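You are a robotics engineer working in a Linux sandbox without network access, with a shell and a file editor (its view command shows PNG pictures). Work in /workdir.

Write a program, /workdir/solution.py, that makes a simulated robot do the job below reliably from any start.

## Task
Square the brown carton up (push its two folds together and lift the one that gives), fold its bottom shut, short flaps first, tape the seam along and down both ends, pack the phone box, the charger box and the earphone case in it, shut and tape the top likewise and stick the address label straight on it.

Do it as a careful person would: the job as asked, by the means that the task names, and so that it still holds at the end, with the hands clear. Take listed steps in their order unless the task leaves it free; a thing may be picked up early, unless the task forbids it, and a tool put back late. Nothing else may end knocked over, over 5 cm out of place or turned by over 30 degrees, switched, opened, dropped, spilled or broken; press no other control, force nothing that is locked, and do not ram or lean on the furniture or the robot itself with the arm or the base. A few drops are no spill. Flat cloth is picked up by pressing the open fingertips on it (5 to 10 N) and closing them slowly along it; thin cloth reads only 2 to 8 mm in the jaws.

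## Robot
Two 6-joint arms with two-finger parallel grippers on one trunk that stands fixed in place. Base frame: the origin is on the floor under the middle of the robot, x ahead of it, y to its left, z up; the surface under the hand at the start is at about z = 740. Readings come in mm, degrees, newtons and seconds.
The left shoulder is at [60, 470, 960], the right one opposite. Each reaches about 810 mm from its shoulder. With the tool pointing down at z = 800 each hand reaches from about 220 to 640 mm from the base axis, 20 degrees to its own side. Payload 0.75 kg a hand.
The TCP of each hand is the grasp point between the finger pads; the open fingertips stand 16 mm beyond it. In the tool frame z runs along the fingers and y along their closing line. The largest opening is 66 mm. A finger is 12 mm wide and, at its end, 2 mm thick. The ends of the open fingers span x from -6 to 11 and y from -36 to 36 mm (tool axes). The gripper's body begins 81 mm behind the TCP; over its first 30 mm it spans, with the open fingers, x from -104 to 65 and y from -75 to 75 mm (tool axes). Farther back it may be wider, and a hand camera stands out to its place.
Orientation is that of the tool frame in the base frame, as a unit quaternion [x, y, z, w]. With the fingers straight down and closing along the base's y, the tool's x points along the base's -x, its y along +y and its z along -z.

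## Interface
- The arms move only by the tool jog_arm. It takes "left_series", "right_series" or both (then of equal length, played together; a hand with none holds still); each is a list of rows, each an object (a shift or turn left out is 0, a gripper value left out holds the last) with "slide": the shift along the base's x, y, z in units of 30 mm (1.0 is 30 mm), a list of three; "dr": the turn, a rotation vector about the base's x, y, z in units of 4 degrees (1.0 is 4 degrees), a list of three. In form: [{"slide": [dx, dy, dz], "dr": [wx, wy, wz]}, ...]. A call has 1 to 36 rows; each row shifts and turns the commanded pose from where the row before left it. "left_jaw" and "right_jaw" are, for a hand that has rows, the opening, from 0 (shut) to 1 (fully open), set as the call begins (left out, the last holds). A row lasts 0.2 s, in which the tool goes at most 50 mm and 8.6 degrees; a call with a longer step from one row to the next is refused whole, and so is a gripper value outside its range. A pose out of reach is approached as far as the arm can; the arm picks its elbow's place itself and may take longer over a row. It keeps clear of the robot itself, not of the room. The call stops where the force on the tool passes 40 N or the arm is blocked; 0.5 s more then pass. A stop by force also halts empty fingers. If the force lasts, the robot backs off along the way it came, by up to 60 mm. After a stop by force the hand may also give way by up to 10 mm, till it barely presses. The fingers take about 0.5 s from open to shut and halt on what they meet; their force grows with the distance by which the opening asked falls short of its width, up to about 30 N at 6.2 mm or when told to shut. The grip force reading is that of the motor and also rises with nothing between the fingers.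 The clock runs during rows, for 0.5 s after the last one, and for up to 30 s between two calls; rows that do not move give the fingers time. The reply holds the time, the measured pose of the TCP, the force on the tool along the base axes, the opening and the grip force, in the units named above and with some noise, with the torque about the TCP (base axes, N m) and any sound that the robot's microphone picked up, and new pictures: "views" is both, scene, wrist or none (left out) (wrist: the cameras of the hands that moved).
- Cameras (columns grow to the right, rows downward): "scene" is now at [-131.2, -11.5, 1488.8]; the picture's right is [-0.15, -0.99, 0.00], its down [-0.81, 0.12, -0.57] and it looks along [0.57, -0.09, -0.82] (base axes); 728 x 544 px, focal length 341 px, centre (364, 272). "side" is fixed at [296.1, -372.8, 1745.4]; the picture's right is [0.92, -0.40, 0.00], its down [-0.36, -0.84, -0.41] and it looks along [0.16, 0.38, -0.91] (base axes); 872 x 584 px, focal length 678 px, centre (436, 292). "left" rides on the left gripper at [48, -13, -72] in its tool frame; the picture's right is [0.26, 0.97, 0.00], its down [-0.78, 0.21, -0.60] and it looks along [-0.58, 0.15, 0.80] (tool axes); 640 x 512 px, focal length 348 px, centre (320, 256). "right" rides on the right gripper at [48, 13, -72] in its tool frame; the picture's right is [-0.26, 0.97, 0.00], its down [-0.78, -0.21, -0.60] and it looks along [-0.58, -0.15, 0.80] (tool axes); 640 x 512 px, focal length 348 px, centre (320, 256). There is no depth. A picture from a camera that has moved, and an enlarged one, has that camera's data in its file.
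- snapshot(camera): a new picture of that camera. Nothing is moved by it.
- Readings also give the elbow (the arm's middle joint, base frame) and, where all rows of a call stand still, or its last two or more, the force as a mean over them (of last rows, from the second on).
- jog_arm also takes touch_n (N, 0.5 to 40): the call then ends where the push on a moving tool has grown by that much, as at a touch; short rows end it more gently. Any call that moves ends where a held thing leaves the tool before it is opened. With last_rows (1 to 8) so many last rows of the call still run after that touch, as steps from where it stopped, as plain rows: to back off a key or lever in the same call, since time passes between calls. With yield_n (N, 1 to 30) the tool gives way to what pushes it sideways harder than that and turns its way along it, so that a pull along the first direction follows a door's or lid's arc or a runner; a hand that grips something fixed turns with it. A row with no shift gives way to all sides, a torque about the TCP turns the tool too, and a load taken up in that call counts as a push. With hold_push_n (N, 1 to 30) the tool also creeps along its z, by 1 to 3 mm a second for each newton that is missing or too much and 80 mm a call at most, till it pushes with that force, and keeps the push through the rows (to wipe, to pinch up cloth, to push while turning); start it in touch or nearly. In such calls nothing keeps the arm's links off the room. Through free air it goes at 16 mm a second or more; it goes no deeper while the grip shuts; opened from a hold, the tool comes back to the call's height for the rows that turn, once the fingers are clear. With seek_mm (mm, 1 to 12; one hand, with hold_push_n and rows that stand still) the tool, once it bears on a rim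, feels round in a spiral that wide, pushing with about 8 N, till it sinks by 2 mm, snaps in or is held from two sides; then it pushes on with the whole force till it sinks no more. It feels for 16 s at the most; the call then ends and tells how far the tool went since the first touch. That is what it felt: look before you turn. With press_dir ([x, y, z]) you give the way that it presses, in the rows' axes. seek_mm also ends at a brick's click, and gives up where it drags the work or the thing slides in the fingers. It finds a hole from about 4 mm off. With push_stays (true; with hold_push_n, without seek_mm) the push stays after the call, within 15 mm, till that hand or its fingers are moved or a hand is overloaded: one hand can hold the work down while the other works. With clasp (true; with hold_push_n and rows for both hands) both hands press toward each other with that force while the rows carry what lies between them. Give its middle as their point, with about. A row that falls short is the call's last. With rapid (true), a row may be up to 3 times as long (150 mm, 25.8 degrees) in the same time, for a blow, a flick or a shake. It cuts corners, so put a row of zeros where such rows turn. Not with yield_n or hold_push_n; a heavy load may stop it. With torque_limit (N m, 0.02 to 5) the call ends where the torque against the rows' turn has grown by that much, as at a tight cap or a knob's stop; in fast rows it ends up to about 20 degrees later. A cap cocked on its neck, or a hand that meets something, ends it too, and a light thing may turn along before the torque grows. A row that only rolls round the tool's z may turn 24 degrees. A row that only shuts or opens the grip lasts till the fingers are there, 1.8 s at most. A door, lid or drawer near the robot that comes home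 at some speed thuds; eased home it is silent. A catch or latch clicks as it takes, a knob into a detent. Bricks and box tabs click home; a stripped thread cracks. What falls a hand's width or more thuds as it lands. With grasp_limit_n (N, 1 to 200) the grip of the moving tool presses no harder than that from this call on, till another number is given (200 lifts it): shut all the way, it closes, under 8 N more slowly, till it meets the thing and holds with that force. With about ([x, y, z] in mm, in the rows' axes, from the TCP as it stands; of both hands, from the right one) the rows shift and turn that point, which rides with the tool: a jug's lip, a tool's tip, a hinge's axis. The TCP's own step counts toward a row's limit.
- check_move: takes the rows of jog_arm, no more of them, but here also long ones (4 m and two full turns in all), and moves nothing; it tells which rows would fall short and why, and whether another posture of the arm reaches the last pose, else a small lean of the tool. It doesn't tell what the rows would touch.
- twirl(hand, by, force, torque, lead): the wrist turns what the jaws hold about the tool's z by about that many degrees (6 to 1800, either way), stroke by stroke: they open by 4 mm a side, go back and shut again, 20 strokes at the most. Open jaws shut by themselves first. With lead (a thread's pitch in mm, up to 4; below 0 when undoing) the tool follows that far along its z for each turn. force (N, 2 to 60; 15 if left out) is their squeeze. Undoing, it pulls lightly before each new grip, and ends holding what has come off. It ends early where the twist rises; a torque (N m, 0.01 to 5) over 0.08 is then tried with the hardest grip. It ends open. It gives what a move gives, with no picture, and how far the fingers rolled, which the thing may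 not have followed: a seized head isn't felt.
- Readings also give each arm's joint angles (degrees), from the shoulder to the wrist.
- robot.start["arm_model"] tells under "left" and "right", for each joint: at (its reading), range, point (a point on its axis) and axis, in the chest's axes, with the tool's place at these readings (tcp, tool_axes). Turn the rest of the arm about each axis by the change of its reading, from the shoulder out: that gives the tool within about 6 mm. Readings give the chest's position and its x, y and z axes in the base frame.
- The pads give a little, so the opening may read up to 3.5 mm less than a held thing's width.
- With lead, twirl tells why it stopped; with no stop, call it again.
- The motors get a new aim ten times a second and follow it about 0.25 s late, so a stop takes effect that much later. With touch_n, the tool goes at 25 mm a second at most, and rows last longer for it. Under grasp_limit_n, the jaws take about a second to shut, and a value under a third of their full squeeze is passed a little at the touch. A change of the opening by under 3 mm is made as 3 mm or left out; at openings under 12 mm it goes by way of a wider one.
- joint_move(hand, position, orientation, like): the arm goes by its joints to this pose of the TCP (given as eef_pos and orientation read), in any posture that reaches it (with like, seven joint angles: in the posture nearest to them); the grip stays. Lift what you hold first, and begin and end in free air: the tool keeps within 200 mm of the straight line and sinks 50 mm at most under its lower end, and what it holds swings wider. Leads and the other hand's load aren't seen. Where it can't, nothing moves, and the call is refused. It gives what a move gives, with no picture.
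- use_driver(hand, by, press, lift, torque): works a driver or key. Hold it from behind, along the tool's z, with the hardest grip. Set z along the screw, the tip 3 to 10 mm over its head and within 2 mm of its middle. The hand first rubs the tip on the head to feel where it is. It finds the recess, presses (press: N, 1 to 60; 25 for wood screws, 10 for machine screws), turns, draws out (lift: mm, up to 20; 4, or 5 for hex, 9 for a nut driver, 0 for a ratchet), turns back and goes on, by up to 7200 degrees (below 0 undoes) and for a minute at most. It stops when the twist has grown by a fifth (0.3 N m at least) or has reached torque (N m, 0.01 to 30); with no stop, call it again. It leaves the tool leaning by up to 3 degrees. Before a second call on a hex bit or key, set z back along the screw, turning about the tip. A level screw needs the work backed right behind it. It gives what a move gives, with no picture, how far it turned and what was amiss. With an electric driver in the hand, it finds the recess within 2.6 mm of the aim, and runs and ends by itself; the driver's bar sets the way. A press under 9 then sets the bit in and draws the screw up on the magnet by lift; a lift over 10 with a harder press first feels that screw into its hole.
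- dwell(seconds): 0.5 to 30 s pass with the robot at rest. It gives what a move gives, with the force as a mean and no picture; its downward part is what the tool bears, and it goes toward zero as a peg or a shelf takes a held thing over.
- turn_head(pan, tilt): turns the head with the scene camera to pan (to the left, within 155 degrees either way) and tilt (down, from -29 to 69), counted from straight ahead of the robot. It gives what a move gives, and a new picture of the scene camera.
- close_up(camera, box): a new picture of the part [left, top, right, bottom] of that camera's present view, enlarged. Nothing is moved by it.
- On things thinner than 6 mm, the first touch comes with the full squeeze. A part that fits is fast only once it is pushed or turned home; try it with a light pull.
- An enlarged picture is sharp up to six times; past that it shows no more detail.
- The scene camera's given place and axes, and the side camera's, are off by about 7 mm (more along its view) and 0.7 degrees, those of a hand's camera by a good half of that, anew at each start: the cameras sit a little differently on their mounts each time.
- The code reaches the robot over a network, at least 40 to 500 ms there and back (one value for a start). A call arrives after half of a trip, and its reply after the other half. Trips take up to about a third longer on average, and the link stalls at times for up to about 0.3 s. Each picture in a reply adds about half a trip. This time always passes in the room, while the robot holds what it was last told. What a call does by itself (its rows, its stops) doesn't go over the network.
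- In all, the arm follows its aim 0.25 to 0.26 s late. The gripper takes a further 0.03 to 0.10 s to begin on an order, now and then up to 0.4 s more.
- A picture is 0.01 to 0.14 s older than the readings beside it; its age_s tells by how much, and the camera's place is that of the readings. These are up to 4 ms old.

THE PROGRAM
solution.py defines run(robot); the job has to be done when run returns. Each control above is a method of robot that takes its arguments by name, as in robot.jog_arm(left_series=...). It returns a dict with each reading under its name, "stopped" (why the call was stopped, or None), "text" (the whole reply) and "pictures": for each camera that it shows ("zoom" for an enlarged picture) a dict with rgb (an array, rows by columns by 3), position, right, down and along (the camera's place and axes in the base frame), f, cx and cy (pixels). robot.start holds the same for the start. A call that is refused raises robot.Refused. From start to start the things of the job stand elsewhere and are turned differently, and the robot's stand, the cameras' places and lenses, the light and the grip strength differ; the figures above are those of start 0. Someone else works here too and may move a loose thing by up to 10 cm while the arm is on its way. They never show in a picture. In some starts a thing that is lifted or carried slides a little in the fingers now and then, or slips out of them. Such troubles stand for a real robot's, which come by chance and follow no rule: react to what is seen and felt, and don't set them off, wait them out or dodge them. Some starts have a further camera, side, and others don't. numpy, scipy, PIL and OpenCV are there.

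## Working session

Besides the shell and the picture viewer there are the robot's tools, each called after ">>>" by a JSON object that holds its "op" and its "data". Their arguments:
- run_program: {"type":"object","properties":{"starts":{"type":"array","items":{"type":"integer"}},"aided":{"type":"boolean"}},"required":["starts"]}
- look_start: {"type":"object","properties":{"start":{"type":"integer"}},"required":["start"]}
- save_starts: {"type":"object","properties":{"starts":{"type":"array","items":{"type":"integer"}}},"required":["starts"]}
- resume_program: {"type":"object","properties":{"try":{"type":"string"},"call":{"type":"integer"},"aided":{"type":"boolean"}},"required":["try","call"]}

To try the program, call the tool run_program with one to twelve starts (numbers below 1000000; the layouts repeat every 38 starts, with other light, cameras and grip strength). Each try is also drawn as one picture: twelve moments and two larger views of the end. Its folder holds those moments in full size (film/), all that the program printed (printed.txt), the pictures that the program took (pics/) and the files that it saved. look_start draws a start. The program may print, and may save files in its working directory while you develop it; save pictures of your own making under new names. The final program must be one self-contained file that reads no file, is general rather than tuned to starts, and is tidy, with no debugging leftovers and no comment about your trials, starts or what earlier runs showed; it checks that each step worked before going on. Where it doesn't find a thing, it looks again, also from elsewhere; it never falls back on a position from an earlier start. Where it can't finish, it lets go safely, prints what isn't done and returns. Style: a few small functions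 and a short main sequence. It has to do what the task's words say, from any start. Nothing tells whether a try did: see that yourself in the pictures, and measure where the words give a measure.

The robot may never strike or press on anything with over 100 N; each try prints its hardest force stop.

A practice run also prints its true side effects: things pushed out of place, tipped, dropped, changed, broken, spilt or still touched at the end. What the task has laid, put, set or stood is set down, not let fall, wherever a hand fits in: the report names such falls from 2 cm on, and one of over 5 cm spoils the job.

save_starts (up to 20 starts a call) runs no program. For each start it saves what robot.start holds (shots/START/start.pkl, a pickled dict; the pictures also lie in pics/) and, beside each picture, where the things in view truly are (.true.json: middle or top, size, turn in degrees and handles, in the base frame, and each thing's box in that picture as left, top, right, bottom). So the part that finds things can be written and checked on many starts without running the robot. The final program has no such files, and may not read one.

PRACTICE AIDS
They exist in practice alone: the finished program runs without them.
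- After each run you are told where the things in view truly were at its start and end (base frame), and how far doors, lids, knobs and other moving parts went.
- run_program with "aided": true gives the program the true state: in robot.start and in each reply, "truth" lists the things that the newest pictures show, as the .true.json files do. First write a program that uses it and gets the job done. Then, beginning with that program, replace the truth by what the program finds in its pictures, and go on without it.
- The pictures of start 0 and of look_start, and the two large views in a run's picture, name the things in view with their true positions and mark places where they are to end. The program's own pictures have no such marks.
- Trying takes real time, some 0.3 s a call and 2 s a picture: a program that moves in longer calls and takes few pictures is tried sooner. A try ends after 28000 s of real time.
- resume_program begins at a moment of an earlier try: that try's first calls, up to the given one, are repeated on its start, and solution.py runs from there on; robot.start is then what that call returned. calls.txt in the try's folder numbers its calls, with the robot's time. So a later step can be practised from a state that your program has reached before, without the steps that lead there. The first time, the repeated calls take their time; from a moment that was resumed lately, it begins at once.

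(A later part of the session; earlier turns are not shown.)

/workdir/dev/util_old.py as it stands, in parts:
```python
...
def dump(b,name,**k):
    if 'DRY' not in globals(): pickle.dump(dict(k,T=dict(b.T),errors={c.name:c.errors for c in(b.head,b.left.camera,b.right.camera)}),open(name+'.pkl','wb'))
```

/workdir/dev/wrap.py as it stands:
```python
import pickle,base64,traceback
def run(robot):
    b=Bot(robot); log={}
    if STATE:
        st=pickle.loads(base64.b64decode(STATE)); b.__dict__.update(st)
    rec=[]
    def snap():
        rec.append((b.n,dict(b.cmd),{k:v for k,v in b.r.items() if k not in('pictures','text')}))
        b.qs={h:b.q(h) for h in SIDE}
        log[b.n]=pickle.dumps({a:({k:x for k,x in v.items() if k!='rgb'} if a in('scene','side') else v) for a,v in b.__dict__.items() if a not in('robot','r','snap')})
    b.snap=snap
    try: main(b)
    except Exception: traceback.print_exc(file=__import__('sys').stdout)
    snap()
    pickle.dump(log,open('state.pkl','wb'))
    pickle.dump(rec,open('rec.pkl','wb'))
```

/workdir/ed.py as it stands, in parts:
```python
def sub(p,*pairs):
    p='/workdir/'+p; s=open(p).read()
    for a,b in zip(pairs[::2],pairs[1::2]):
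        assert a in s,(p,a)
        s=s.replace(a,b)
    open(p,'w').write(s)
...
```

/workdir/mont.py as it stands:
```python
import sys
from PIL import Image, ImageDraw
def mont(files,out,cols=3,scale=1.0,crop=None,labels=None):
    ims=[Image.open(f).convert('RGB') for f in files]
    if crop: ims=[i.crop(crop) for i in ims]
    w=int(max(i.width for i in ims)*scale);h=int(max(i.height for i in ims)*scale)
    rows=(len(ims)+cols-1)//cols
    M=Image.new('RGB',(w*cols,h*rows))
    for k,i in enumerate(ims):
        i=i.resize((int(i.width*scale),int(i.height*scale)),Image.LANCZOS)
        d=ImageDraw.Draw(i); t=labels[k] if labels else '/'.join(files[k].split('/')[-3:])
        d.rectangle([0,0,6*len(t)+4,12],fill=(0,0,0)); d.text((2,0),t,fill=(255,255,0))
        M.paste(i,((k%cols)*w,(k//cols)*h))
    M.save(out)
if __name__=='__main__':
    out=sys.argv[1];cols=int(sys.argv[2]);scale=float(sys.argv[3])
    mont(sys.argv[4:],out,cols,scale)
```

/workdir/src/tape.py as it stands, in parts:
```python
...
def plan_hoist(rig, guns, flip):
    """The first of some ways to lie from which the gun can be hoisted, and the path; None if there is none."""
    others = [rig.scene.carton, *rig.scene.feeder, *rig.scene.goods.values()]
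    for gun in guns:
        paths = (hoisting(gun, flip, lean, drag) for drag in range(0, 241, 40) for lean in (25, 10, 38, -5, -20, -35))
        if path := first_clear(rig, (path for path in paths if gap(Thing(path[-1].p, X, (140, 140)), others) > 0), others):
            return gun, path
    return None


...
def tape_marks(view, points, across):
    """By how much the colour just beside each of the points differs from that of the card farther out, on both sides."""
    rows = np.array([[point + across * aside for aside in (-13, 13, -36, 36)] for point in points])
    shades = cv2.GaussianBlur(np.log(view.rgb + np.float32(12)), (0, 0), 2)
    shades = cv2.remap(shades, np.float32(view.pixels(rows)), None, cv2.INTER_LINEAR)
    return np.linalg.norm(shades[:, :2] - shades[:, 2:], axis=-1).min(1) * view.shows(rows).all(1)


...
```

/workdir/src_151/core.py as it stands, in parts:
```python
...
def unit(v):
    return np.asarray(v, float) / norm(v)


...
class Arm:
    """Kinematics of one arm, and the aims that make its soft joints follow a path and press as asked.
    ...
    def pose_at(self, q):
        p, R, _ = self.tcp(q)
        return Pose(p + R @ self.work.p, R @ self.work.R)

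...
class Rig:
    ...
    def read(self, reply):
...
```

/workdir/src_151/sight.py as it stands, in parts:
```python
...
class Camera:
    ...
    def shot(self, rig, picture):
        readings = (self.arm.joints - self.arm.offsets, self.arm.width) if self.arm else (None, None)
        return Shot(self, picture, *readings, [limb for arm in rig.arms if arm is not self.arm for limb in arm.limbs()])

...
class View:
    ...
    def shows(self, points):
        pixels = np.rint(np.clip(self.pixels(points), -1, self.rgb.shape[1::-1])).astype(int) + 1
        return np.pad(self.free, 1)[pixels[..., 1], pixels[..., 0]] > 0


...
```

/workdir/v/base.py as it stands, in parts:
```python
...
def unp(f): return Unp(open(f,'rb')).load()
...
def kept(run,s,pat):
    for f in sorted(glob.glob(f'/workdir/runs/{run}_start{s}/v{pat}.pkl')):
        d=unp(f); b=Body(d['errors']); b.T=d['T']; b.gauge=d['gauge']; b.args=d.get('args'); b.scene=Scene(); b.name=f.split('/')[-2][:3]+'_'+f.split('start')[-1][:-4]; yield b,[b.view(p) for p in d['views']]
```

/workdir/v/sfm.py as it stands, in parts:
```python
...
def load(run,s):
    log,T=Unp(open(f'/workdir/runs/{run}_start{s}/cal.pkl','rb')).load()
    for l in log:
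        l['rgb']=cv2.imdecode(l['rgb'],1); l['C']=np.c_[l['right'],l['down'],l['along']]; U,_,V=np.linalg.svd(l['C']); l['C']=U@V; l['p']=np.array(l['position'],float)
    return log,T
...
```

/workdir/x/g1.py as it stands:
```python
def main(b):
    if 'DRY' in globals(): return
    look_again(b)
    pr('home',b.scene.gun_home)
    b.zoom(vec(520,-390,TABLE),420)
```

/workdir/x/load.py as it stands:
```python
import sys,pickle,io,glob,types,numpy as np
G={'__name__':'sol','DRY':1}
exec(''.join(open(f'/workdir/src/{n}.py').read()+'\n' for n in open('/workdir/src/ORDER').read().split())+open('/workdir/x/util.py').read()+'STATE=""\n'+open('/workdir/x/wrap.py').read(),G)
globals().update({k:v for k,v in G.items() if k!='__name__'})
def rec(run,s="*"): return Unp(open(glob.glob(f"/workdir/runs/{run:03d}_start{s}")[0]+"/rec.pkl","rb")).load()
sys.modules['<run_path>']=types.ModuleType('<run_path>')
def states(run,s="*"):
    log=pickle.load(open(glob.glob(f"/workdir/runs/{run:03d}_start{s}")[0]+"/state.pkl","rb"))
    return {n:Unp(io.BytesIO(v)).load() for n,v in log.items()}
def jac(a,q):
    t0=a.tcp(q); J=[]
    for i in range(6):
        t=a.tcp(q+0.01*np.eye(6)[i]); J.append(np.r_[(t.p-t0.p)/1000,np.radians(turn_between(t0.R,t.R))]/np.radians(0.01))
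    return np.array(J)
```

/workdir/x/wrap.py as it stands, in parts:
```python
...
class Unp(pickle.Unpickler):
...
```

```bash
cd /workdir && cat x/wrap.py | head -120; python3 - <<'E'
import pickle
r=pickle.load(open('runs/156_start190/rec.pkl','rb'))
print(type(r),len(r))
for x in r[-5:]:
    print(str(x)[:900]); print()
E
```

```text
np.set_printoptions(precision=1,suppress=True,linewidth=220)
class DevRig(Rig):
    def __init__(s,robot):
        s.T={}; s.n=0; s.log={}; s.rec=[]; s.dev={}; s.gauge=ZERO; s.last=None
        Rig.__init__(s,robot)
    def read(s,r):
        if 'left_width' in r: s.r={k:v for k,v in r.items() if k not in('pictures','truth')}
        for t in r.get('truth') or []: s.T[t['name'].replace('brown carton ','')]=t
        for l in r['text'].split('\n'):
            if l.startswith('heard'): s.dev.setdefault('news',[]).append(l[7:])
            if l.startswith('heard') and 'rip' not in l or 'out of reach' in l: print('TEXT',s.n,l[:200])
        if r.get('stopped'): print('STOP',s.n,r['stopped'][:110])
        return Rig.read(s,r)
    def snap(s):
        f=io.BytesIO(); Pk(f).dump({a:v for a,v in s.__dict__.items() if a not in('robot','log','rec','last')}); s.log[s.n]=f.getvalue()
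    def call(s,c,**k):
        if c!='jog_arm': s.snap()
        s.n+=1; r=Rig.call(s,c,**k)
        s.rec.append((s.n,[(a.goal,a.joints,a.aim,a.force,a.way,a.leads) for a in s.arms]))
        return r
    def play(s,*a,**k):
        s.snap(); Rig.play(s,*a,**k)
    def F(s,a): return vec(*s.r[a.name+'_wrist_force'])
    def show(s,tag='',*arms):
        if 'DRY' not in globals(): pr(' ',s.n,tag,*[x for a in arms or s.arms for x in(a.name[0],a.pose.p,'lag',a.lag(),s.F(a),a.width)])
    def zoom(s,P,h): 
        if 'DRY' not in globals(): look_at(s,s.head,P,h)
class Pk(pickle.Pickler):
    def persistent_id(s,o): return o.shape if isinstance(o,np.ndarray) and o.ndim==3 and o.size>1e5 else None
class Unp(pickle.Unpickler):
    def persistent_load(s,shape): return np.broadcast_to(np.uint8(0),shape)
    def find_class(s,m,n): return globals()[n] if m.split('.')[0] not in('numpy','builtins','collections','copyreg') else super().find_class(m,n)
def run(robot):
    import types
    sys.modules.setdefault(Arm.__module__,types.ModuleType(Arm.__module__))
    for k,v in list(globals().items()):
        if isinstance(v,type) and v.__module__==Arm.__module__: setattr(sys.modules[Arm.__module__],k,v)
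    b=DevRig(robot); DEV[:]=[b]
    if STATE:
        b.__dict__.update(Unp(io.BytesIO(base64.b64decode(STATE))).load())
        for k,v in Scene().__dict__.items(): b.scene.__dict__.setdefault(k,v)
        if b.scene.gun_home is b.scene.gun: b.scene.gun_home=None
    out=sys.stdout
    if 'DRY' not in globals(): sys.stdout=open('log.txt','w',buffering=1)
    try: main(b)
    except Exception as e:
        if 'DRY' in globals(): raise
        print('FAIL',b.n,repr(e)[:120],where(e)); b.show('end')
    sys.stdout=out
    if 'DRY' not in globals():
        b.snap(); pickle.dump(b.log,open('state.pkl','wb')); pickle.dump(b.rec,open('rec.pkl','wb'))
        L=open('log.txt').read().split('\n'); print('\n'.join(L[-30:] if STATE else [l for l in L if l.startswith(('FAIL','STOP','RETRY'))]+L[-3:]))
def where(e): return ' < '.join(f'{f.name}:{f.lineno}' for f in traceback.extract_tb(e.__traceback__)[:0:-1] if f.name not in('<lambda>','play','call','steps_of','main'))Traceback (most recent call last):
  File "<stdin>", line 2, in <module>
ModuleNotFoundError: No module named '<run_path>'
```

```bash
cd /workdir && cat > tmp/r.py <<'E'
exec(open('/workdir/v/base.py').read())
r=unp(sys.argv[1]+'/rec.pkl')
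a=Arm('right')
log=unp(sys.argv[1]+'/state.pkl')
st=Unp(io.BytesIO(log[max(log)])).load()
a.offsets=st['right'].offsets
for n,arms in r[-8:]:
    goal,joints,aim,force,way,leads=arms[1]
    g,j=a.pose_at(goal),a.pose_at(joints)
    print(n,g.p,j.p,'z',g.R[:,2],'x',g.R[:,0],'q',goal,joints-goal,leads[0],leads[1])
print(st['scene'].gun, st['scene'].side, st['scene'].gun_home)
E
python3 tmp/r.py runs/156_start190; grep -n "GUN_" src/find.py
```

```text
312 [ 280. -520. 1060.] [ 280.17 -517.88 1066.71] z [-0.  0. -1.] x [-1. -0.  0.] q [-12.8  -25.27 111.61   0.    93.66 -12.8 ] [-0.53 -0.91 -0.59  1.12  0.17 -0.96] [-0.49 -1.37 -0.44 -0.15 -0.32 -0.39] [-0.26  0.45  0.33  0.71  0.09  0.19]
313 [ 458.26 -488.6   812.33] [ 459.6  -488.12  813.27] z [ 0.11 -0.56 -0.82] x [ 0.15 -0.8   0.57] q [ 15.37  25.14 111.14 -43.64  55.94 -56.26] [-0.11  0.29 -0.92  0.85  0.79 -1.11] [-0.49 -1.37 -0.44 -0.15 -0.32 -0.39] [-0.26  0.45  0.33  0.71  0.09  0.19]
314 [ 462.   -523.32  783.66] [ 460.65 -525.24  782.53] z [ 0.11 -0.56 -0.82] x [ 0.15 -0.8   0.57] q [ 10.23  28.73 112.41 -48.36  50.13 -54.84] [-0.27  0.19 -0.08  0.28  0.2  -0.33] [-0.49 -1.37 -0.44 -0.15 -0.32 -0.39] [-0.26  0.45  0.33  0.71  0.09  0.19]
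315 [ 462.   -523.32  783.66] [ 462.28 -524.61  783.64] z [ 0.11 -0.56 -0.82] x [ 0.15 -0.8   0.57] q [ 10.23  28.73 112.41 -48.36  50.13 -54.84] [-0.27 -0.01 -0.08  0.18 -0.1  -0.53] [-0.22 -1.37 -0.44 -0.43 -0.53 -0.39] [-0.26  0.26  0.42  0.71  0.09  0.52]
316 [ 466.28 -545.86  750.89] [ 476.24 -539.92  759.05] z [ 0.11 -0.56 -0.82] x [ 0.15 -0.8   0.57] q [  6.82  33.85 111.86 -53.14  45.66 -51.8 ] [ 0.54 -0.63 -1.44  1.16  0.47 -2.27] [-0.22 -1.37 -0.44 -0.43 -0.53 -0.39] [-0.26  0.26  0.42  0.71  0.09  0.52]
317 [ 466.28 -545.86  750.89] [ 478.21 -540.08  758.04] z [ 0.11 -0.56 -0.82] x [ 0.15 -0.8   0.57] q [  6.82  33.85 111.86 -53.14  45.66 -51.8 ] [ 0.44 -0.53 -1.34  0.46 -0.23 -2.37] [-0.75 -1.37  1.   -1.1  -1.   -0.39] [-0.26  0.89  0.42  0.71  0.09  1.1 ]
318 [ 466.28 -545.86  750.89] [ 474.7  -541.65  758.91] z [ 0.11 -0.56 -0.82] x [ 0.15 -0.8   0.57] q [  6.82  33.85 111.86 -53.14  45.66 -51.8 ] [ 0.44 -0.83 -0.74  0.16  0.07 -0.07] [-0.8  -1.37  1.   -1.1  -0.77 -0.39] [-0.26  1.42  1.75  0.71  0.09  1.1 ]
319 [ 466.28 -545.86  750.89] [ 474.15 -540.9   759.86] z [ 0.11 -0.56 -0.82] x [ 0.15 -0.8   0.57] q [  6.82  33.85 111.86 -53.14  45.66 -51.8 ] [ 0.54 -1.03 -0.64  0.36  0.17 -0.17] [-0.8  -1.37  1.   -1.1  -0.77 -0.39] [-0.26  2.25  1.85  0.71  0.02  1.1 ]
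Pose(p=array([ 448.31, -276.31,  769.79]), R=array([[-0.19, -0.98,  0.01],
       [ 0.98, -0.19, -0.01],
       [ 0.01,  0.01,  1.  ]]), force=array([0., 0., 0.])) -644.0 Pose(p=array([ 677.59, -478.67,  769.  ]), R=array([[ 0.97, -0.25,  0.  ],
       [ 0.25,  0.97,  0.  ],
       [ 0.  ,  0.  ,  1.  ]]), force=array([0., 0., 0.]))
206:GUN_HANDLE, GUN_HUB, GUN_HEIGHT, GUN_RADIUS = vec(-235, 32.6, 0), vec(-105.2, 59.7, 0), 29.0, 54.0
207:GUN_RESTS = ((0, 0), (-4, 180), (50, -90), (-22, -90), (-7, 90))    # pitch and roll: on either side, and three ways on edge
232:    face = ring(GUN_HUB + 24 * Z, 38, 36) if eye[2] > 0 else block(vec(-100, 43, -27), (160, 58, 0), spacing=12)
233:    handle = block(GUN_HANDLE + 5 * X, (125, 22, 26), spacing=6)
234:    return joined(drum(GUN_HUB, GUN_RADIUS, 48, eye, 48), face, drum(ZERO, 12, 52, eye, 16), handle)
239:    R, height = turn(Z, yaw) @ turn(Y, pitch) @ turn(X, roll), GUN_HEIGHT * abs(cos(roll)) + GUN_RADIUS * abs(sin(roll))
240:    return Pose(vec(x, y, TABLE + height) - at_height(R @ point, (R @ GUN_HUB)[2]), R)
254:    'tape gun': Kind(lambda values, eye: gun_at(lying_gun(GUN_HUB, *values), eye), (-1, 0, 1), 54, 30),
256:FALLEN_GUN = Kind(lambda values, eye: gun_at(lying_gun(GUN_HANDLE, *values), eye), (-1, 0, 1), 30, 16)
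```

```bash
cd /workdir && cat > tmp/e.py <<'E'
from ed import *
sub('src/tape.py','for lean in (25, 10, 38, -5, -20, -35))','for lean in (25, 10, 38, -5, -15, -24))')
E
PYTHONPATH=. python3 tmp/e.py && (timeout 500 python3 tmp/o3.py 40 2>&1 | tail -8) ; ./mk.py 152_190:284 x/g1.py 2>&1 | tail -5
```

```text
   True [361 -493 63 -4 180] ['hoist', 'slide'] 0 
   True [365 -497 -111 -4 180] ['hoist', 'slide'] 0 
   True [389 -430 -146 -4 180] ['hoist', 'slide'] 0 
   True [436 -465 -76 0 0] ['hoist', 'slide'] 0 
   True [492 -313 -124 -4 180] ['hoist', 'slide'] 0 
   True [357 -531 -102 -4 180] ['hoist', 'slide'] 0 
   True [504 -527 47 50 -90] ['lay_g', 'hoist', 'slide'] 0 
   True [571 -311 -121 0 0] ['slide', 'slide'] 1 
dry 25 ok 284
runs/152_start190 284
```

>>> {"op": "resume_program", "data": {"try": "152_start190", "call": 284, "aided": true}}

```text
start 190: the program ran to its end; ended at 857 s after 63 calls; force stops 0; side effects: none; picture: runs/157_start190/film.png
truly, at the start (base frame, mm): phone box middle [328.0, 123.0, 757.0], turned -90.0 degrees; brown carton inside top [450.0, -99.0, 818.0], turned -128.0 degrees; charger box middle [413.0, 190.0, 757.0], turned -1.0 degrees; earphone case middle [442.0, 81.0, 752.0], turned -47.0 degrees; address label middle [587.0, 176.0, 815.0], turned -54.0 degrees; brown carton back bottom flap middle [323.0, -190.0, 751.0], turned to 0.0 degrees (shut 90.0, open 0.0); brown carton front bottom flap middle [415.0, -72.0, 742.0], turned to 0.0 degrees (shut 90.0, open 0.0); brown carton left bottom flap middle [440.0, -47.0, 748.0], turned to 0.0 degrees (shut 90.0, open 0.0); brown carton back wall middle [391.0, -243.0, 751.0], turned to 178.0 degrees (shut 90.0, open 0.0); brown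 carton left wall middle [505.0, -98.0, 748.0], turned to 2.0 degrees (shut 90.0, open 0.0); label feeder middle [608.0, 192.0, 777.0], turned -54.0 degrees; brown carton back top flap middle [459.0, -296.0, 751.0], turned to 0.0 degrees (shut 90.0, open 0.0); yellow test lead middle [325.0, 386.0, 743.0]; white test lead middle [430.0, 389.0, 742.0]; brown carton front top flap middle [551.0, -178.0, 742.0], turned to 0.0 degrees (shut 90.0, open 0.0); brown carton left top flap middle [570.0, -148.0, 748.0], turned to 0.0 degrees (shut 90.0, open 0.0)
truly, at the end (base frame, mm): brown carton middle [415.0, -31.0, 864.0], turned 137.0 degrees; phone box middle [301.0, 158.0, 757.0], turned -90.0 degrees; brown carton inside top [362.0, -87.0, 906.0], turned 137.0 degrees; charger box middle [413.0, 190.0, 757.0], turned -1.0 degrees; earphone case middle [443.0, 78.0, 752.0], turned 92.0 degrees; address label middle [587.0, 176.0, 815.0], turned -54.0 degrees; yellow banana plug middle [303.0, 533.0, 746.0], turned 0.0 degrees; yellow banana plug middle [347.0, 533.0, 746.0], turned 0.0 degrees; white usb plug middle [408.0, 531.0, 744.0], turned 0.0 degrees; yellow test lead middle [325.0, 386.0, 743.0]; white usb plug middle [452.0, 531.0, 744.0], turned 0.0 degrees; white test lead middle [430.0, 389.0, 742.0]; blue tape gun middle [536.0, -449.0, 769.0], turned 17.0 degrees; brown carton back bottom flap middle [326.0, -117.0, 935.0], turned to 53.3 degrees (shut 90.0, open 0.0); brown carton back wall middle [305.0, -139.0, 864.0], turned to 92.6 degrees (shut 90.0, open 0.0); brown carton left bottom flap middle [415.0, -134.0, 907.0], turned to 92.1 degrees (shut 90.0, open 0.0)
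truly, parts that move: brown carton back bottom flap turns from 90 (shut) to 0 (open) degrees: 0 at the start, 0 to 53.4 on the way, 53.3 at the end; brown carton front bottom flap turns from 90 (shut) to 0 (open) degrees: 0 at the start, 0 to 53.2 on the way, 53.2 at the end; brown carton left bottom flap turns from 90 (shut) to 0 (open) degrees: 0 at the start, 0 to 92.1 on the way, 92.1 at the end; brown carton back wall turns from 90 (shut) to 0 (open) degrees: 178 at the start, 92.6 to 178 on the way, 92.6 at the end; brown carton left wall turns from 90 (shut) to 0 (open) degrees: 2 at the start, 2 to 87.4 on the way, 87.4 at the end; brown carton back top flap turns from 90 (shut) to 0 (open) degrees: 0 at the start, 0 to 2 on the way, 1 at the end; brown carton front top flap turns from 90 (shut) to 0 (open) degrees: 0 at the start, -0.7 to 0 on the way, -0.7 at the end; brown carton left top flap turns from 90 (shut) to 0 (open) degrees: 0 at the start, -1 to 0 on the way, -0.2 at the end
285 box [367 -119] 135 -3 [95 52 94 54] 51 e [-7 -2] -1 th 87 [0 -2 2 1]
286 fallen [729 -513 771] 132 0 [740 -495 772] 134 90
  294 gripped r [594 -361 880] lag [-2 1 1] [-7 -1 1] 24
  295 towed [444 -395 790] 135 90 [510 -461 774] hand [361 -321 881] [-2 1 0] [8 4 0] 24
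299 fallen [502 -473 772] 134 0 [510 -461 772] 135 90
  308 gripped r [504 -477 753] lag [0 1 -2] [5 2 0] 34
  309 tipped [411 -422 793] 120 48 [468 -498 782] hand [453 -518 766] [0 -2 1] [-10 0 1] 34
313 fallen [459 -506 768] 107 1 [467 -494 769] 109 0
  321 gripped r [470 -530 750] lag [-3 -2 -2] [2 1 -1] 22
  323 up [379 -288 910] 106 71 [404 -312 999] hand [406 -333 1020] [-1 -1 -4] [3 1 -9] 22
  324 over [621 -397 917] 17 70 [596 -423 1005] hand [576 -440 1025] [1 -1 -9] [-16 -2 -11] 22
  326 down [546 -423 769] 15 0 [461 -464 769] hand [428 -481 754] [-7 0 -6] [-7 -1 5] 22
330 fallen [453 -476 769] 14 1 [461 -464 769] 15 0
  340 gripped r [500 -463 749] lag [3 -1 2] [8 1 -1] 22
  341 slid [536 -449 769] 17 0 [451 -492 769] hand [490 -490 749] [1 -2 1] [8 2 0] 22
345 fallen [443 -503 769] 15 1 [451 -493 769] 17 0
346 box [363 -96] 135 -3 [96 51 94 54] 50 e [-7 -1] -2 th 87 [1 -2 2 1]
home None
```

```bash
cd /workdir && ./mk.py 152_196:298 x/g1.py 2>&1 | tail -2; ls runs/*/v*_tape.pkl | wc -l; ls runs/*/v*_tape.pkl | cut -d/ -f2 | sort | uniq -c | tr '\n' ' '; cat x/util.py | grep -n "tape" | head; cat src/sight.py | sed -n 1,140p
```

```text
dry 25 ok 298
runs/152_start196 298
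329
      1 107_start0       1 121_start12       1 121_start19       1 121_start35       2 125_start28       3 125_start35       6 125_start4       6 125_start8       3 127_start12       4 127_start19       6 127_start28       6 127_start3       6 127_start35       3 127_start5       3 131_start1       6 134_start1       6 134_start12       7 134_start19       7 134_start22       6 134_start3       4 134_start34       6 134_start36       6 134_start7       7 135_start0       6 135_start10       4 135_start11       5 135_start13       6 135_start14       7 135_start34       3 135_start6       6 135_start9      10 136_start11       8 136_start13       6 136_start15       6 136_start16       3 136_start17       6 136_start2       6 136_start5       6 136_start6       7 139_start18       6 139_start20       9 139_start21       9 139_start23       6 139_start24       7 139_start25       7 139_start26       6 139_start27       3 142_start84       6 148_start122       5 148_start127       6 148_start131       6 148_start148       9 148_start23       6 149_start122      12 149_start127       6 149_start131       9 149_start34       1 152_start190       8 152_start204 25:TN={'label':'address label','tape gun':'blue tape gun'}
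32:    g=T.get('blue tape gun',{'centre':[470,-500,769],'yaw':0}); G=turn(Z,g['yaw']); s.note_tube(*(s.carton.centre-75*s.carton.along)[:2],yaw_of(s.carton.along),2); s.gun=Pose(tv(g['centre'])+G@vec(141.5,-50.5,0),G)
35:    t=b.T['blue tape gun']; c=tv(t['centre']); h=tv(t['handles'][0])
59:    g=b.T['blue tape gun']; h=b.right; pr(' ',b.n,tag,tv(g['centre']),g['yaw'],g['tilt'],tv(g['handles'][0]),'hand',h.pose.p,h.lag(),b.F(h),h.width)
100:        t=b.T.get('blue tape gun'); pr(b.n,'fallen',g.p+g.R@GUN_HANDLE,yaw_of(g.R[:,0]),g.R[2,2],*([tv(t['handles'][0]),t['yaw'],t['tilt']] if t else [])); return g
107:    def _tape_marks(old,view,*a): keep(DEV[0],'tape',[view],args=a); return old(view,*a)
# ---------------------------------------------------------------- cameras

# The right hand's camera in its tool frame, and a block round one finger.
HAND_CAMERA = Pose(vec(48, 13, -72), frame(vec(-0.58, -0.15, 0.8), x=vec(-0.26, 0.97, 0)))
FINGER = np.array([(x * way, y, z) for way in (1, -1) for x, y, z in
                   ((8, -2, 18), (8, 5, 18), (16, 14, -8), (26, 42, -45), (26, -2, -45), (26, -2, -75), (26, 42, -75))], float)
DIRECTIONS = np.arange(0, 180, 15)
# A picture with the camera that took it, the readings of the camera's arm, and the limbs of the others.
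Shot = namedtuple('Shot', 'camera picture joints width limbs')


class Camera:
    """The head's camera or a hand's, and by how much it is off from where it is said to be."""

    def __init__(self, name, arm=None):
        self.name, self.arm = name, arm
        self.spread = vec(4, 4, 4, 0.4, 0.4, 0.4, 1.5, 0.5, 0.5, 3, 3, 3) if arm else vec(10, 10, 10, 0.7, 0.7, 0.7)
        self.errors = 0 * self.spread       # shift and turn on the mount, then the offsets of the arm's joints
        self.whole = None

    def shot(self, rig, picture):
        readings = (self.arm.joints - self.arm.offsets, self.arm.width) if self.arm else (None, None)
        return Shot(self, picture, *readings, [limb for arm in rig.arms if arm is not self.arm for limb in arm.limbs()])

    def pose(self, shot, errors):
        """Where the camera truly was for a shot."""
        p, R = vec(*shot.picture['position']), frame(shot.picture['along'], x=shot.picture['right'])
        if not self.arm:
            return Pose(p + errors[:3], rotation(errors[3:]) @ R)
        read, true = self.arm.tcp(shot.joints), self.arm.tcp(shot.joints + errors[6:])
        return Pose(true.p + true.R @ (read.R.T @ (p - read.p) + errors[:3]), true.R @ rotation(errors[3:6]) @ read.R.T @ R)

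    def aiming(self, place, point, roll=0.0):
        """The fingertips' pose that has this hand's camera at place, looking at point."""
        mirror = self.arm.mirror
        mount = mirror @ HAND_CAMERA.R @ np.diag([mirror[1, 1], 1, 1])
        R = frame(point - place, y=Z) @ turn(Z, roll) @ mount.T
        return Pose(place + R @ (FINGERTIPS.p - mirror @ HAND_CAMERA.p), R)


class View:
    """A picture, placed in the room."""

    def __init__(self, shot):
        self.shot, self.rgb, self.f = shot, shot.picture['rgb'], shot.picture['f']
        self.centre = vec(shot.picture['cx'], shot.picture['cy']) - 0.5
        self.p, self.R, _ = shot.camera.pose(shot, shot.camera.errors)
        self.blurred = {}

    def without(self, thing):
        """The same view, with what a thing covers left out."""
        corners = np.array(list(product((-0.5, 0.5), (-0.5, 0.5), (0, 1)))) * thing.size
        corners = thing.centre + corners @ np.array([thing.along, cross(Z, thing.along), Z])
        return View(self.shot._replace(limbs=self.shot.limbs + [(corners, np.ones(8))]))

    def pixels(self, points):
        local = (points - self.p) @ self.R
        return local[..., :2] / np.maximum(local[..., 2:], 1) * self.f + self.centre

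    def rays(self, pixels):
        """Unit directions, in the camera's axes, through these pixels."""
        rays = np.c_[(pixels - self.centre) / self.f, np.ones(len(pixels))]
        return rays / np.linalg.norm(rays, axis=1, keepdims=True)

    @cached_property
    def free(self):
        """Where the robot is not in the picture."""
        free, arm = np.ones(self.rgb.shape[:2], np.uint8), self.shot.camera.arm
        hulls = [(middles + compass(10)[:, None] @ frame(middles[0] - self.p, x=self.R[:, 0]).T * radii[:, None]).reshape(-1, 3)
                 for middles, radii in self.shot.limbs]
        for side in (1, -1) if arm else ():
            p, R, _ = arm.tcp(self.shot.joints + arm.offsets)
            hulls.append(p + ((FINGER + Y * self.shot.width / 2) * (1, side, 1)) @ R.T)
        for corners in hulls:
            if ((corners - self.p) @ self.R[:, 2]).mean() > 0:
                cv2.fillConvexPoly(free, cv2.convexHull(np.int32(np.clip(self.pixels(corners), -2e4, 2e4))), 0)
        return free

    @cached_property
    def features(self):
        """Rays through marked spots, and what these spots look like."""
        grey = np.log(cv2.cvtColor(self.rgb, cv2.COLOR_RGB2GRAY) + np.float32(12))
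        even = np.uint8(np.clip(128 + 110 * (grey - cv2.GaussianBlur(grey, (0, 0), 25)), 0, 255))
        spots, looks = cv2.SIFT_create(1200, contrastThreshold=0.02, enable_precise_upscale=True,
                                       ).detectAndCompute(even, cv2.erode(self.free, np.ones((9, 9))))
        if len(spots) < 10:
            return np.zeros((0, 3)), np.zeros((0, 128))
        return self.rays(np.array([spot.pt for spot in spots])), np.sqrt(looks / looks.sum(1, keepdims=True))

    @cached_property
    def ridges(self):
        """For each of the directions, how clearly an edge runs that way through each pixel: from 0 to 1."""
        image = cv2.GaussianBlur(np.float32(self.rgb), (0, 0), 0.9)
        dx, dy = cv2.Sobel(image, -1, 1, 0), cv2.Sobel(image, -1, 0, 1)
        slopes = (cv2.filter2D(dy * cos(angle) - dx * sin(angle), -1, streak(angle, 5)) for angle in DIRECTIONS)
        strengths = np.array([cv2.transform(slope * slope, np.ones((1, 3))) for slope in slopes])
        usual = np.exp(cv2.GaussianBlur(np.log(strengths.mean(0) + 4), (0, 0), 14))
        crests = [strength >= cv2.dilate(strength, np.uint8(streak(angle + 90, 1) > 0.1))
                  for strength, angle in zip(strengths, DIRECTIONS)]
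        return (crests & (strengths > 0.6 * strengths.max(0))) * self.free * strengths / (strengths + 7 * usual)

    def nearness(self, reach):
        """The ridges, spread over about this many pixels, less what is found by chance."""
        reach = max(1, round(reach))
        if reach not in self.blurred:
            disc = cv2.getStructuringElement(cv2.MORPH_ELLIPSE, (reach // 2 * 2 + 1,) * 2)
            maps = (cv2.dilate(cv2.blur(ridge, (3, 3)) * 3 if reach > 2 else ridge, disc) for ridge in self.ridges)
            maps = (cv2.GaussianBlur(near, (0, 0), reach / 2.5) for near in maps)
            maps = [near - cv2.blur(near, (8 * reach + 1,) * 2) for near in maps]
            self.blurred[reach] = np.pad(maps, ((0, 0), (1, 1), (1, 1))).astype(np.float16)
        return self.blurred[reach]

    def trace(self, points, ways):
        """The pixels of points on edges, and the unit directions in which these edges run there."""
        pixels = self.pixels(points)
        ways = self.pixels(points + ways) - pixels
        return pixels, ways / (np.linalg.norm(ways, axis=-1, keepdims=True) + 1e-9)

    def sample(self, maps, pixels, ways):
        """The values of a padded stack of maps, one for each direction."""
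        which = np.rint(np.arctan2(ways[..., 1], ways[..., 0]) / math.pi * len(DIRECTIONS)).astype(int) % len(DIRECTIONS)
        column, row = (np.clip(pixels[..., i] + 1.5, 0, maps.shape[2 - i] - 1).astype(int) for i in (0, 1))
        return maps[which, row, column].astype(np.float32)

    def shows(self, points):
        pixels = np.rint(np.clip(self.pixels(points), -1, self.rgb.shape[1::-1])).astype(int) + 1
        return np.pad(self.free, 1)[pixels[..., 1], pixels[..., 0]] > 0


def streak(angle, reach):
    """A kernel that averages along a line."""
    x, y = np.meshgrid(*[np.arange(-reach, reach + 1)] * 2)
    kernel = np.maximum(0, 1 - np.abs(y * cos(angle) - x * sin(angle))) * (np.hypot(x, y) < reach + 0.5)
    return np.float32(kernel / kernel.sum())


def look(rig, camera):
    """All that a camera sees."""
    camera.whole = camera.shot(rig, rig.call('snapshot', camera=camera.name)['pictures'][camera.name])
    return View(camera.whole)
```

>>> {"op": "resume_program", "data": {"try": "152_start196", "call": 298, "aided": true}}

```text
start 196: the program ran to its end; ended at 976 s after 47 calls; force stops 0; side effects: none; picture: runs/158_start196/film.png
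truly, at the start (base frame, mm): brown carton middle [329.0, -131.0, 742.0], turned -74.0 degrees; phone box middle [396.0, 95.0, 757.0], turned 29.0 degrees; brown carton inside top [288.0, -143.0, 818.0], turned -74.0 degrees; charger box middle [507.0, -89.0, 757.0], turned 143.0 degrees; earphone case middle [361.0, 210.0, 752.0], turned -65.0 degrees; address label middle [585.0, 89.0, 815.0], turned -86.0 degrees; brown carton left wall middle [319.0, -98.0, 748.0], turned to 2.0 degrees (shut 90.0, open 0.0); brown carton left bottom flap middle [240.0, -120.0, 748.0], turned to 0.0 degrees (shut 90.0, open 0.0); brown carton front bottom flap middle [246.0, -155.0, 742.0], turned to 0.0 degrees (shut 90.0, open 0.0); brown carton left top flap middle [399.0, -75.0, 748.0], turned to 0.0 degrees (shut 90.0, open 0.0); brown carton front top flap middle [412.0, -108.0, 742.0], turned to 0.0 degrees (shut 90.0, open 0.0); brown carton back wall middle [369.0, -276.0, 751.0], turned to 178.0 degrees (shut 90.0, open 0.0); brown carton back bottom flap middle [286.0, -299.0, 751.0], turned to 0.0 degrees (shut 90.0, open 0.0); brown carton back top flap middle [452.0, -252.0, 751.0], turned to 0.0 degrees (shut 90.0, open 0.0); yellow test lead middle [275.0, 386.0, 743.0]; white test lead middle [380.0, 389.0, 742.0]
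truly, at the end (base frame, mm): brown carton middle [429.0, -44.0, 864.0], turned 134.0 degrees; phone box middle [448.0, 140.0, 757.0], turned 90.0 degrees; brown carton inside top [374.0, -98.0, 906.0], turned 134.0 degrees; charger box middle [559.0, -131.0, 757.0], turned 179.0 degrees; earphone case middle [361.0, 210.0, 752.0], turned -65.0 degrees; address label middle [585.0, 89.0, 815.0], turned -86.0 degrees; yellow banana plug middle [297.0, 533.0, 746.0], turned 0.0 degrees; yellow banana plug middle [253.0, 533.0, 746.0], turned 0.0 degrees; white usb plug middle [358.0, 531.0, 744.0], turned 0.0 degrees; white usb plug middle [402.0, 531.0, 744.0], turned 0.0 degrees; blue tape gun middle [417.0, -450.0, 769.0], turned 7.0 degrees; yellow test lead middle [275.0, 386.0, 743.0]; white test lead middle [380.0, 389.0, 742.0]; bench meter middle [550.0, 650.0, 790.0], turned -90.0 degrees; brown carton back wall middle [314.0, -147.0, 864.0], turned to 92.5 degrees (shut 90.0, open 0.0); brown carton left bottom flap middle [424.0, -147.0, 907.0], turned to 91.6 degrees (shut 90.0, open 0.0)
truly, parts that move: brown carton left wall turns from 90 (shut) to 0 (open) degrees: 2 at the start, 2 to 135 on the way, 87.5 at the end; brown carton left bottom flap turns from 90 (shut) to 0 (open) degrees: 0 at the start, 0 to 149.8 on the way, 91.6 at the end; brown carton front bottom flap turns from 90 (shut) to 0 (open) degrees: 0 at the start, -6.1 to 90.4 on the way, 90.4 at the end; brown carton left top flap turns from 90 (shut) to 0 (open) degrees: 0 at the start, 0 to 0 on the way, 0 at the end; brown carton front top flap turns from 90 (shut) to 0 (open) degrees: 0 at the start, -2.4 to 1.8 on the way, 0.6 at the end; brown carton back wall turns from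 90 (shut) to 0 (open) degrees: 178 at the start, 45 to 178 on the way, 92.5 at the end; brown carton back bottom flap turns from 90 (shut) to 0 (open) degrees: 0 at the start, -20.6 to 90.5 on the way, 90.4 at the end; brown carton back top flap turns from 90 (shut) to 0 (open) degrees: 0 at the start, 0 to 4.1 on the way, 1.1 at the end
299 box [377 -95] 134 -3 [103 91 90 92] 44 e [0 -1] 0 th 88 [8 1 -2 2]
300 fallen [462 -382 910] 54 0 [459 -386 908] 55 90
  306 gripped r [461 -384 896] lag [0 0 0] [8 1 0] 34
  307 tipped [408 -387 822] 90 48 [422 -457 885] hand [421 -454 875] [-1 3 1] [-10 4 -2] 34
311 fallen [446 -501 770] 80 1 [439 -501 769] 80 0
  319 gripped r [445 -531 753] lag [-5 0 -3] [0 0 0] 22
  321 up [467 -277 908] 74 72 [476 -308 998] hand [478 -324 1020] [-1 0 -4] [-1 -1 -10] 22
  322 over [575 -408 903] -2 80 [560 -425 996] hand [553 -425 1021] [-1 1 -5] [-11 -1 -7] 22
  324 down [423 -421 770] 6 2 [331 -448 767] hand [312 -451 750] [-3 -1 -2] [-8 -1 9] 22
328 fallen [339 -448 769] 6 1 [331 -449 769] 6 0
  338 gripped r [394 -443 753] lag [-4 0 -2] [4 1 -1] 22
  339 slid [417 -449 769] 7 0 [326 -478 769] hand [389 -472 752] [-4 -1 -2] [8 2 -2] 22
343 fallen [334 -478 769] 7 1 [326 -478 769] 7 0
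344 box [377 -95] 134 -3 [112 91 87 93] 42 e [0 0] 0 th 88 [17 1 -5 2]
home None
```

```bash
cd /workdir; ls runs/151_start190/pics | awk -F_ '$1>660 && $1<700' | grep png | tr '\n' ' '; python3 mont.py tmp/a.png 2 1 $(ls runs/151_start190/pics/*.png | awk -F/ '{split($4,a,"_"); if (a[1]>=669 && a[1]<=676) print}')
```

```text
667_zoom.png 668_zoom.png 669_zoom.png 671_left.png 674_right.png 677_left.png 
```

View /workdir/tmp/a.png

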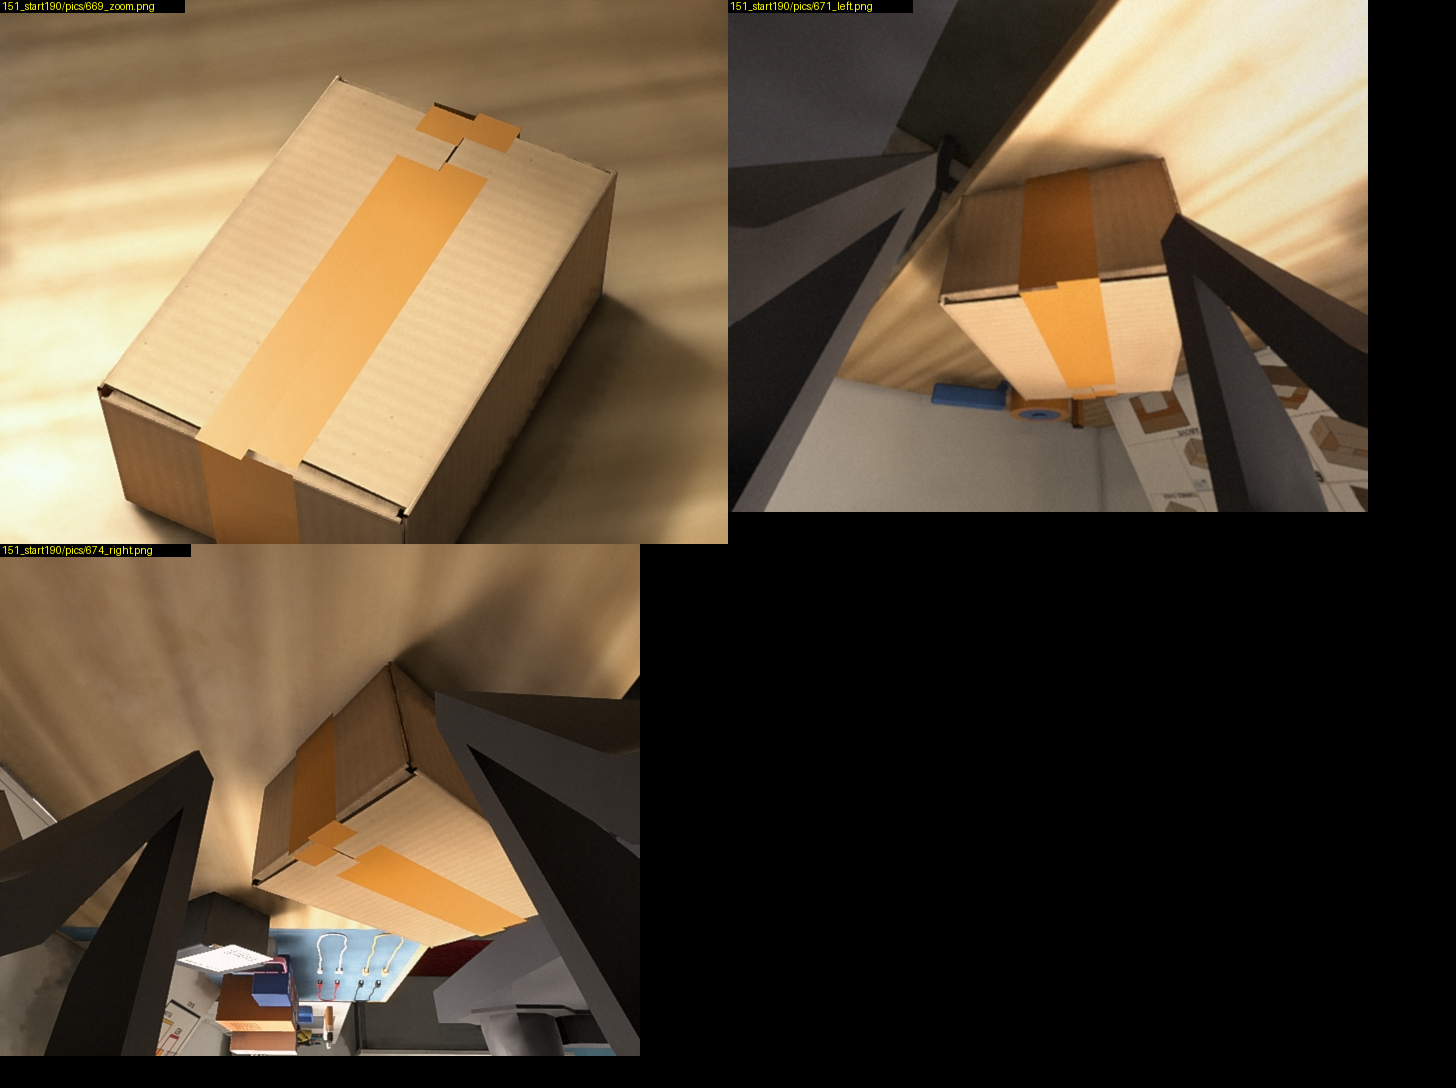

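```bash
cd /workdir && sed -n 100,112p x/util.py; grep -n "def steps" -A4 src/*.py; cat tmp/o1.py | head -40; cat > tmp/t1.py <<'E'
exec(open('/workdir/v/base.py').read())
from multiprocessing import Pool
def job(d):
    run,s=d.split('_start'); out=[]; cur=None
    for b,(v,) in kept(run,s,'*_tape'):
        if not b.args: continue
        pts,across=b.args; pts=np.array(pts)
        if len(pts)<10: continue
        top=pts.mean(0); along=unit(pts[-1]-pts[0])
        fine=[top+along*x for x in np.arange(-104,105,4)]
        m=tape_marks(v,fine,across)
        rows=np.array([[p+across*a for a in(-13,13,-36,36)] for p in fine])
        if v.shot.camera.arm is None: cur=[]; out.append((b.name,cur))
        if cur is not None: cur.append((m,v.shows(rows).all(1),tape_marks(v,pts,across)))
    return out
ds=sorted({f.split('/')[-2] for f in glob.glob('/workdir/runs/*/v*_tape.pkl')})
R=[]
for d in ds:
    try: R+=job(d)
    except Exception as e: print(d,repr(e)[:80])
pickle.dump(R,open('/workdir/tmp/t1.pkl','wb')); print(len(R))
E
time python3 tmp/t1.py
```

```text
        t=b.T.get('blue tape gun'); pr(b.n,'fallen',g.p+g.R@GUN_HANDLE,yaw_of(g.R[:,0]),g.R[2,2],*([tv(t['handles'][0]),t['yaw'],t['tilt']] if t else [])); return g
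    @hook
    def _find_loose_carton(old,b):
        try: old(b)
        finally: keep(b,'loose',b.last[0])
        pr(b.n,'loose',b.scene.box or b.scene.tube)
    @hook
    def _tape_marks(old,view,*a): keep(DEV[0],'tape',[view],args=a); return old(view,*a)
    @hook
    def _find_flat(old,b):
        old(b); f=b.scene.carton; pr(b.n,'flat',f.centre[:2],yaw_of(f.along),b.last[1].score*100,*(['e',(f.centre-true_flat(b)[0]-b.gauge)[:2],wrap(yaw_of(f.along)-yaw_of(true_flat(b)[1]))] if b.T else [])); return f
    @hook
    def _find_tube(old,b):
src/find.py:127:def steps(reach, step):
src/find.py-128-    return np.linspace(-reach, reach, 2 * math.ceil(reach / step) + 1)
src/find.py-129-
src/find.py-130-
src/find.py-131-def refine(views, model, values, spread, reaches=(4, 2.5, 1.5)):
exec(open('/workdir/v/base.py').read())
b=Body()
def hv(run,n):
    f=f'/workdir/runs/{run}/pics/{n}_zoom'; p=json.load(open(f+'.json')); p['rgb']=cv2.imread(f+'.png')[...,::-1].copy()
    return View(Shot(b.head,p,None,None,[]))
if __name__=='__main__':
  ims=[]
  for n in ('602','607'):
    v=hv('150_start171',n)
    for reach in (30,125):
        m=search([v],KINDS['label'],vec(685,130,0),(reach,reach),50); print('label',n,reach,m)
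    m2=locate([v],KINDS['label'].model,[vec(685,130,0)],(20,20),10,5); print(m2)
    ims.append(draw(v,[(KINDS['label'].model,m.values),(KINDS['label'].model,m2.values)]))
  for n in ('823','824','834'):
    v=hv('150_start173',n); box=Box(vec(377,-104,TABLE+CARD/2+WALL),level(139),0,SHUT,True)
    m=match_box([v],box,28,12,(),(0,)); print('box',n,m)
    if n=='823': ims.append(draw(v,[(TOP_UP,m.values)]))
  for n in ('069','071','087'):
    v=hv('150_start175',n); m=search([v],KINDS['earphone case'],vec(450,10,0),(220,290),90); print('case',n,m)
    if n=='069': ims.append(draw(v,[(KINDS['earphone case'].model,m.values)]))
  tile(ims,2,scale=.9)
125_start28 ValueError('too many values to unpack (expected 1)')
97
real	0m13.286s
user	0m7.078s
sys	0m0.915s
```

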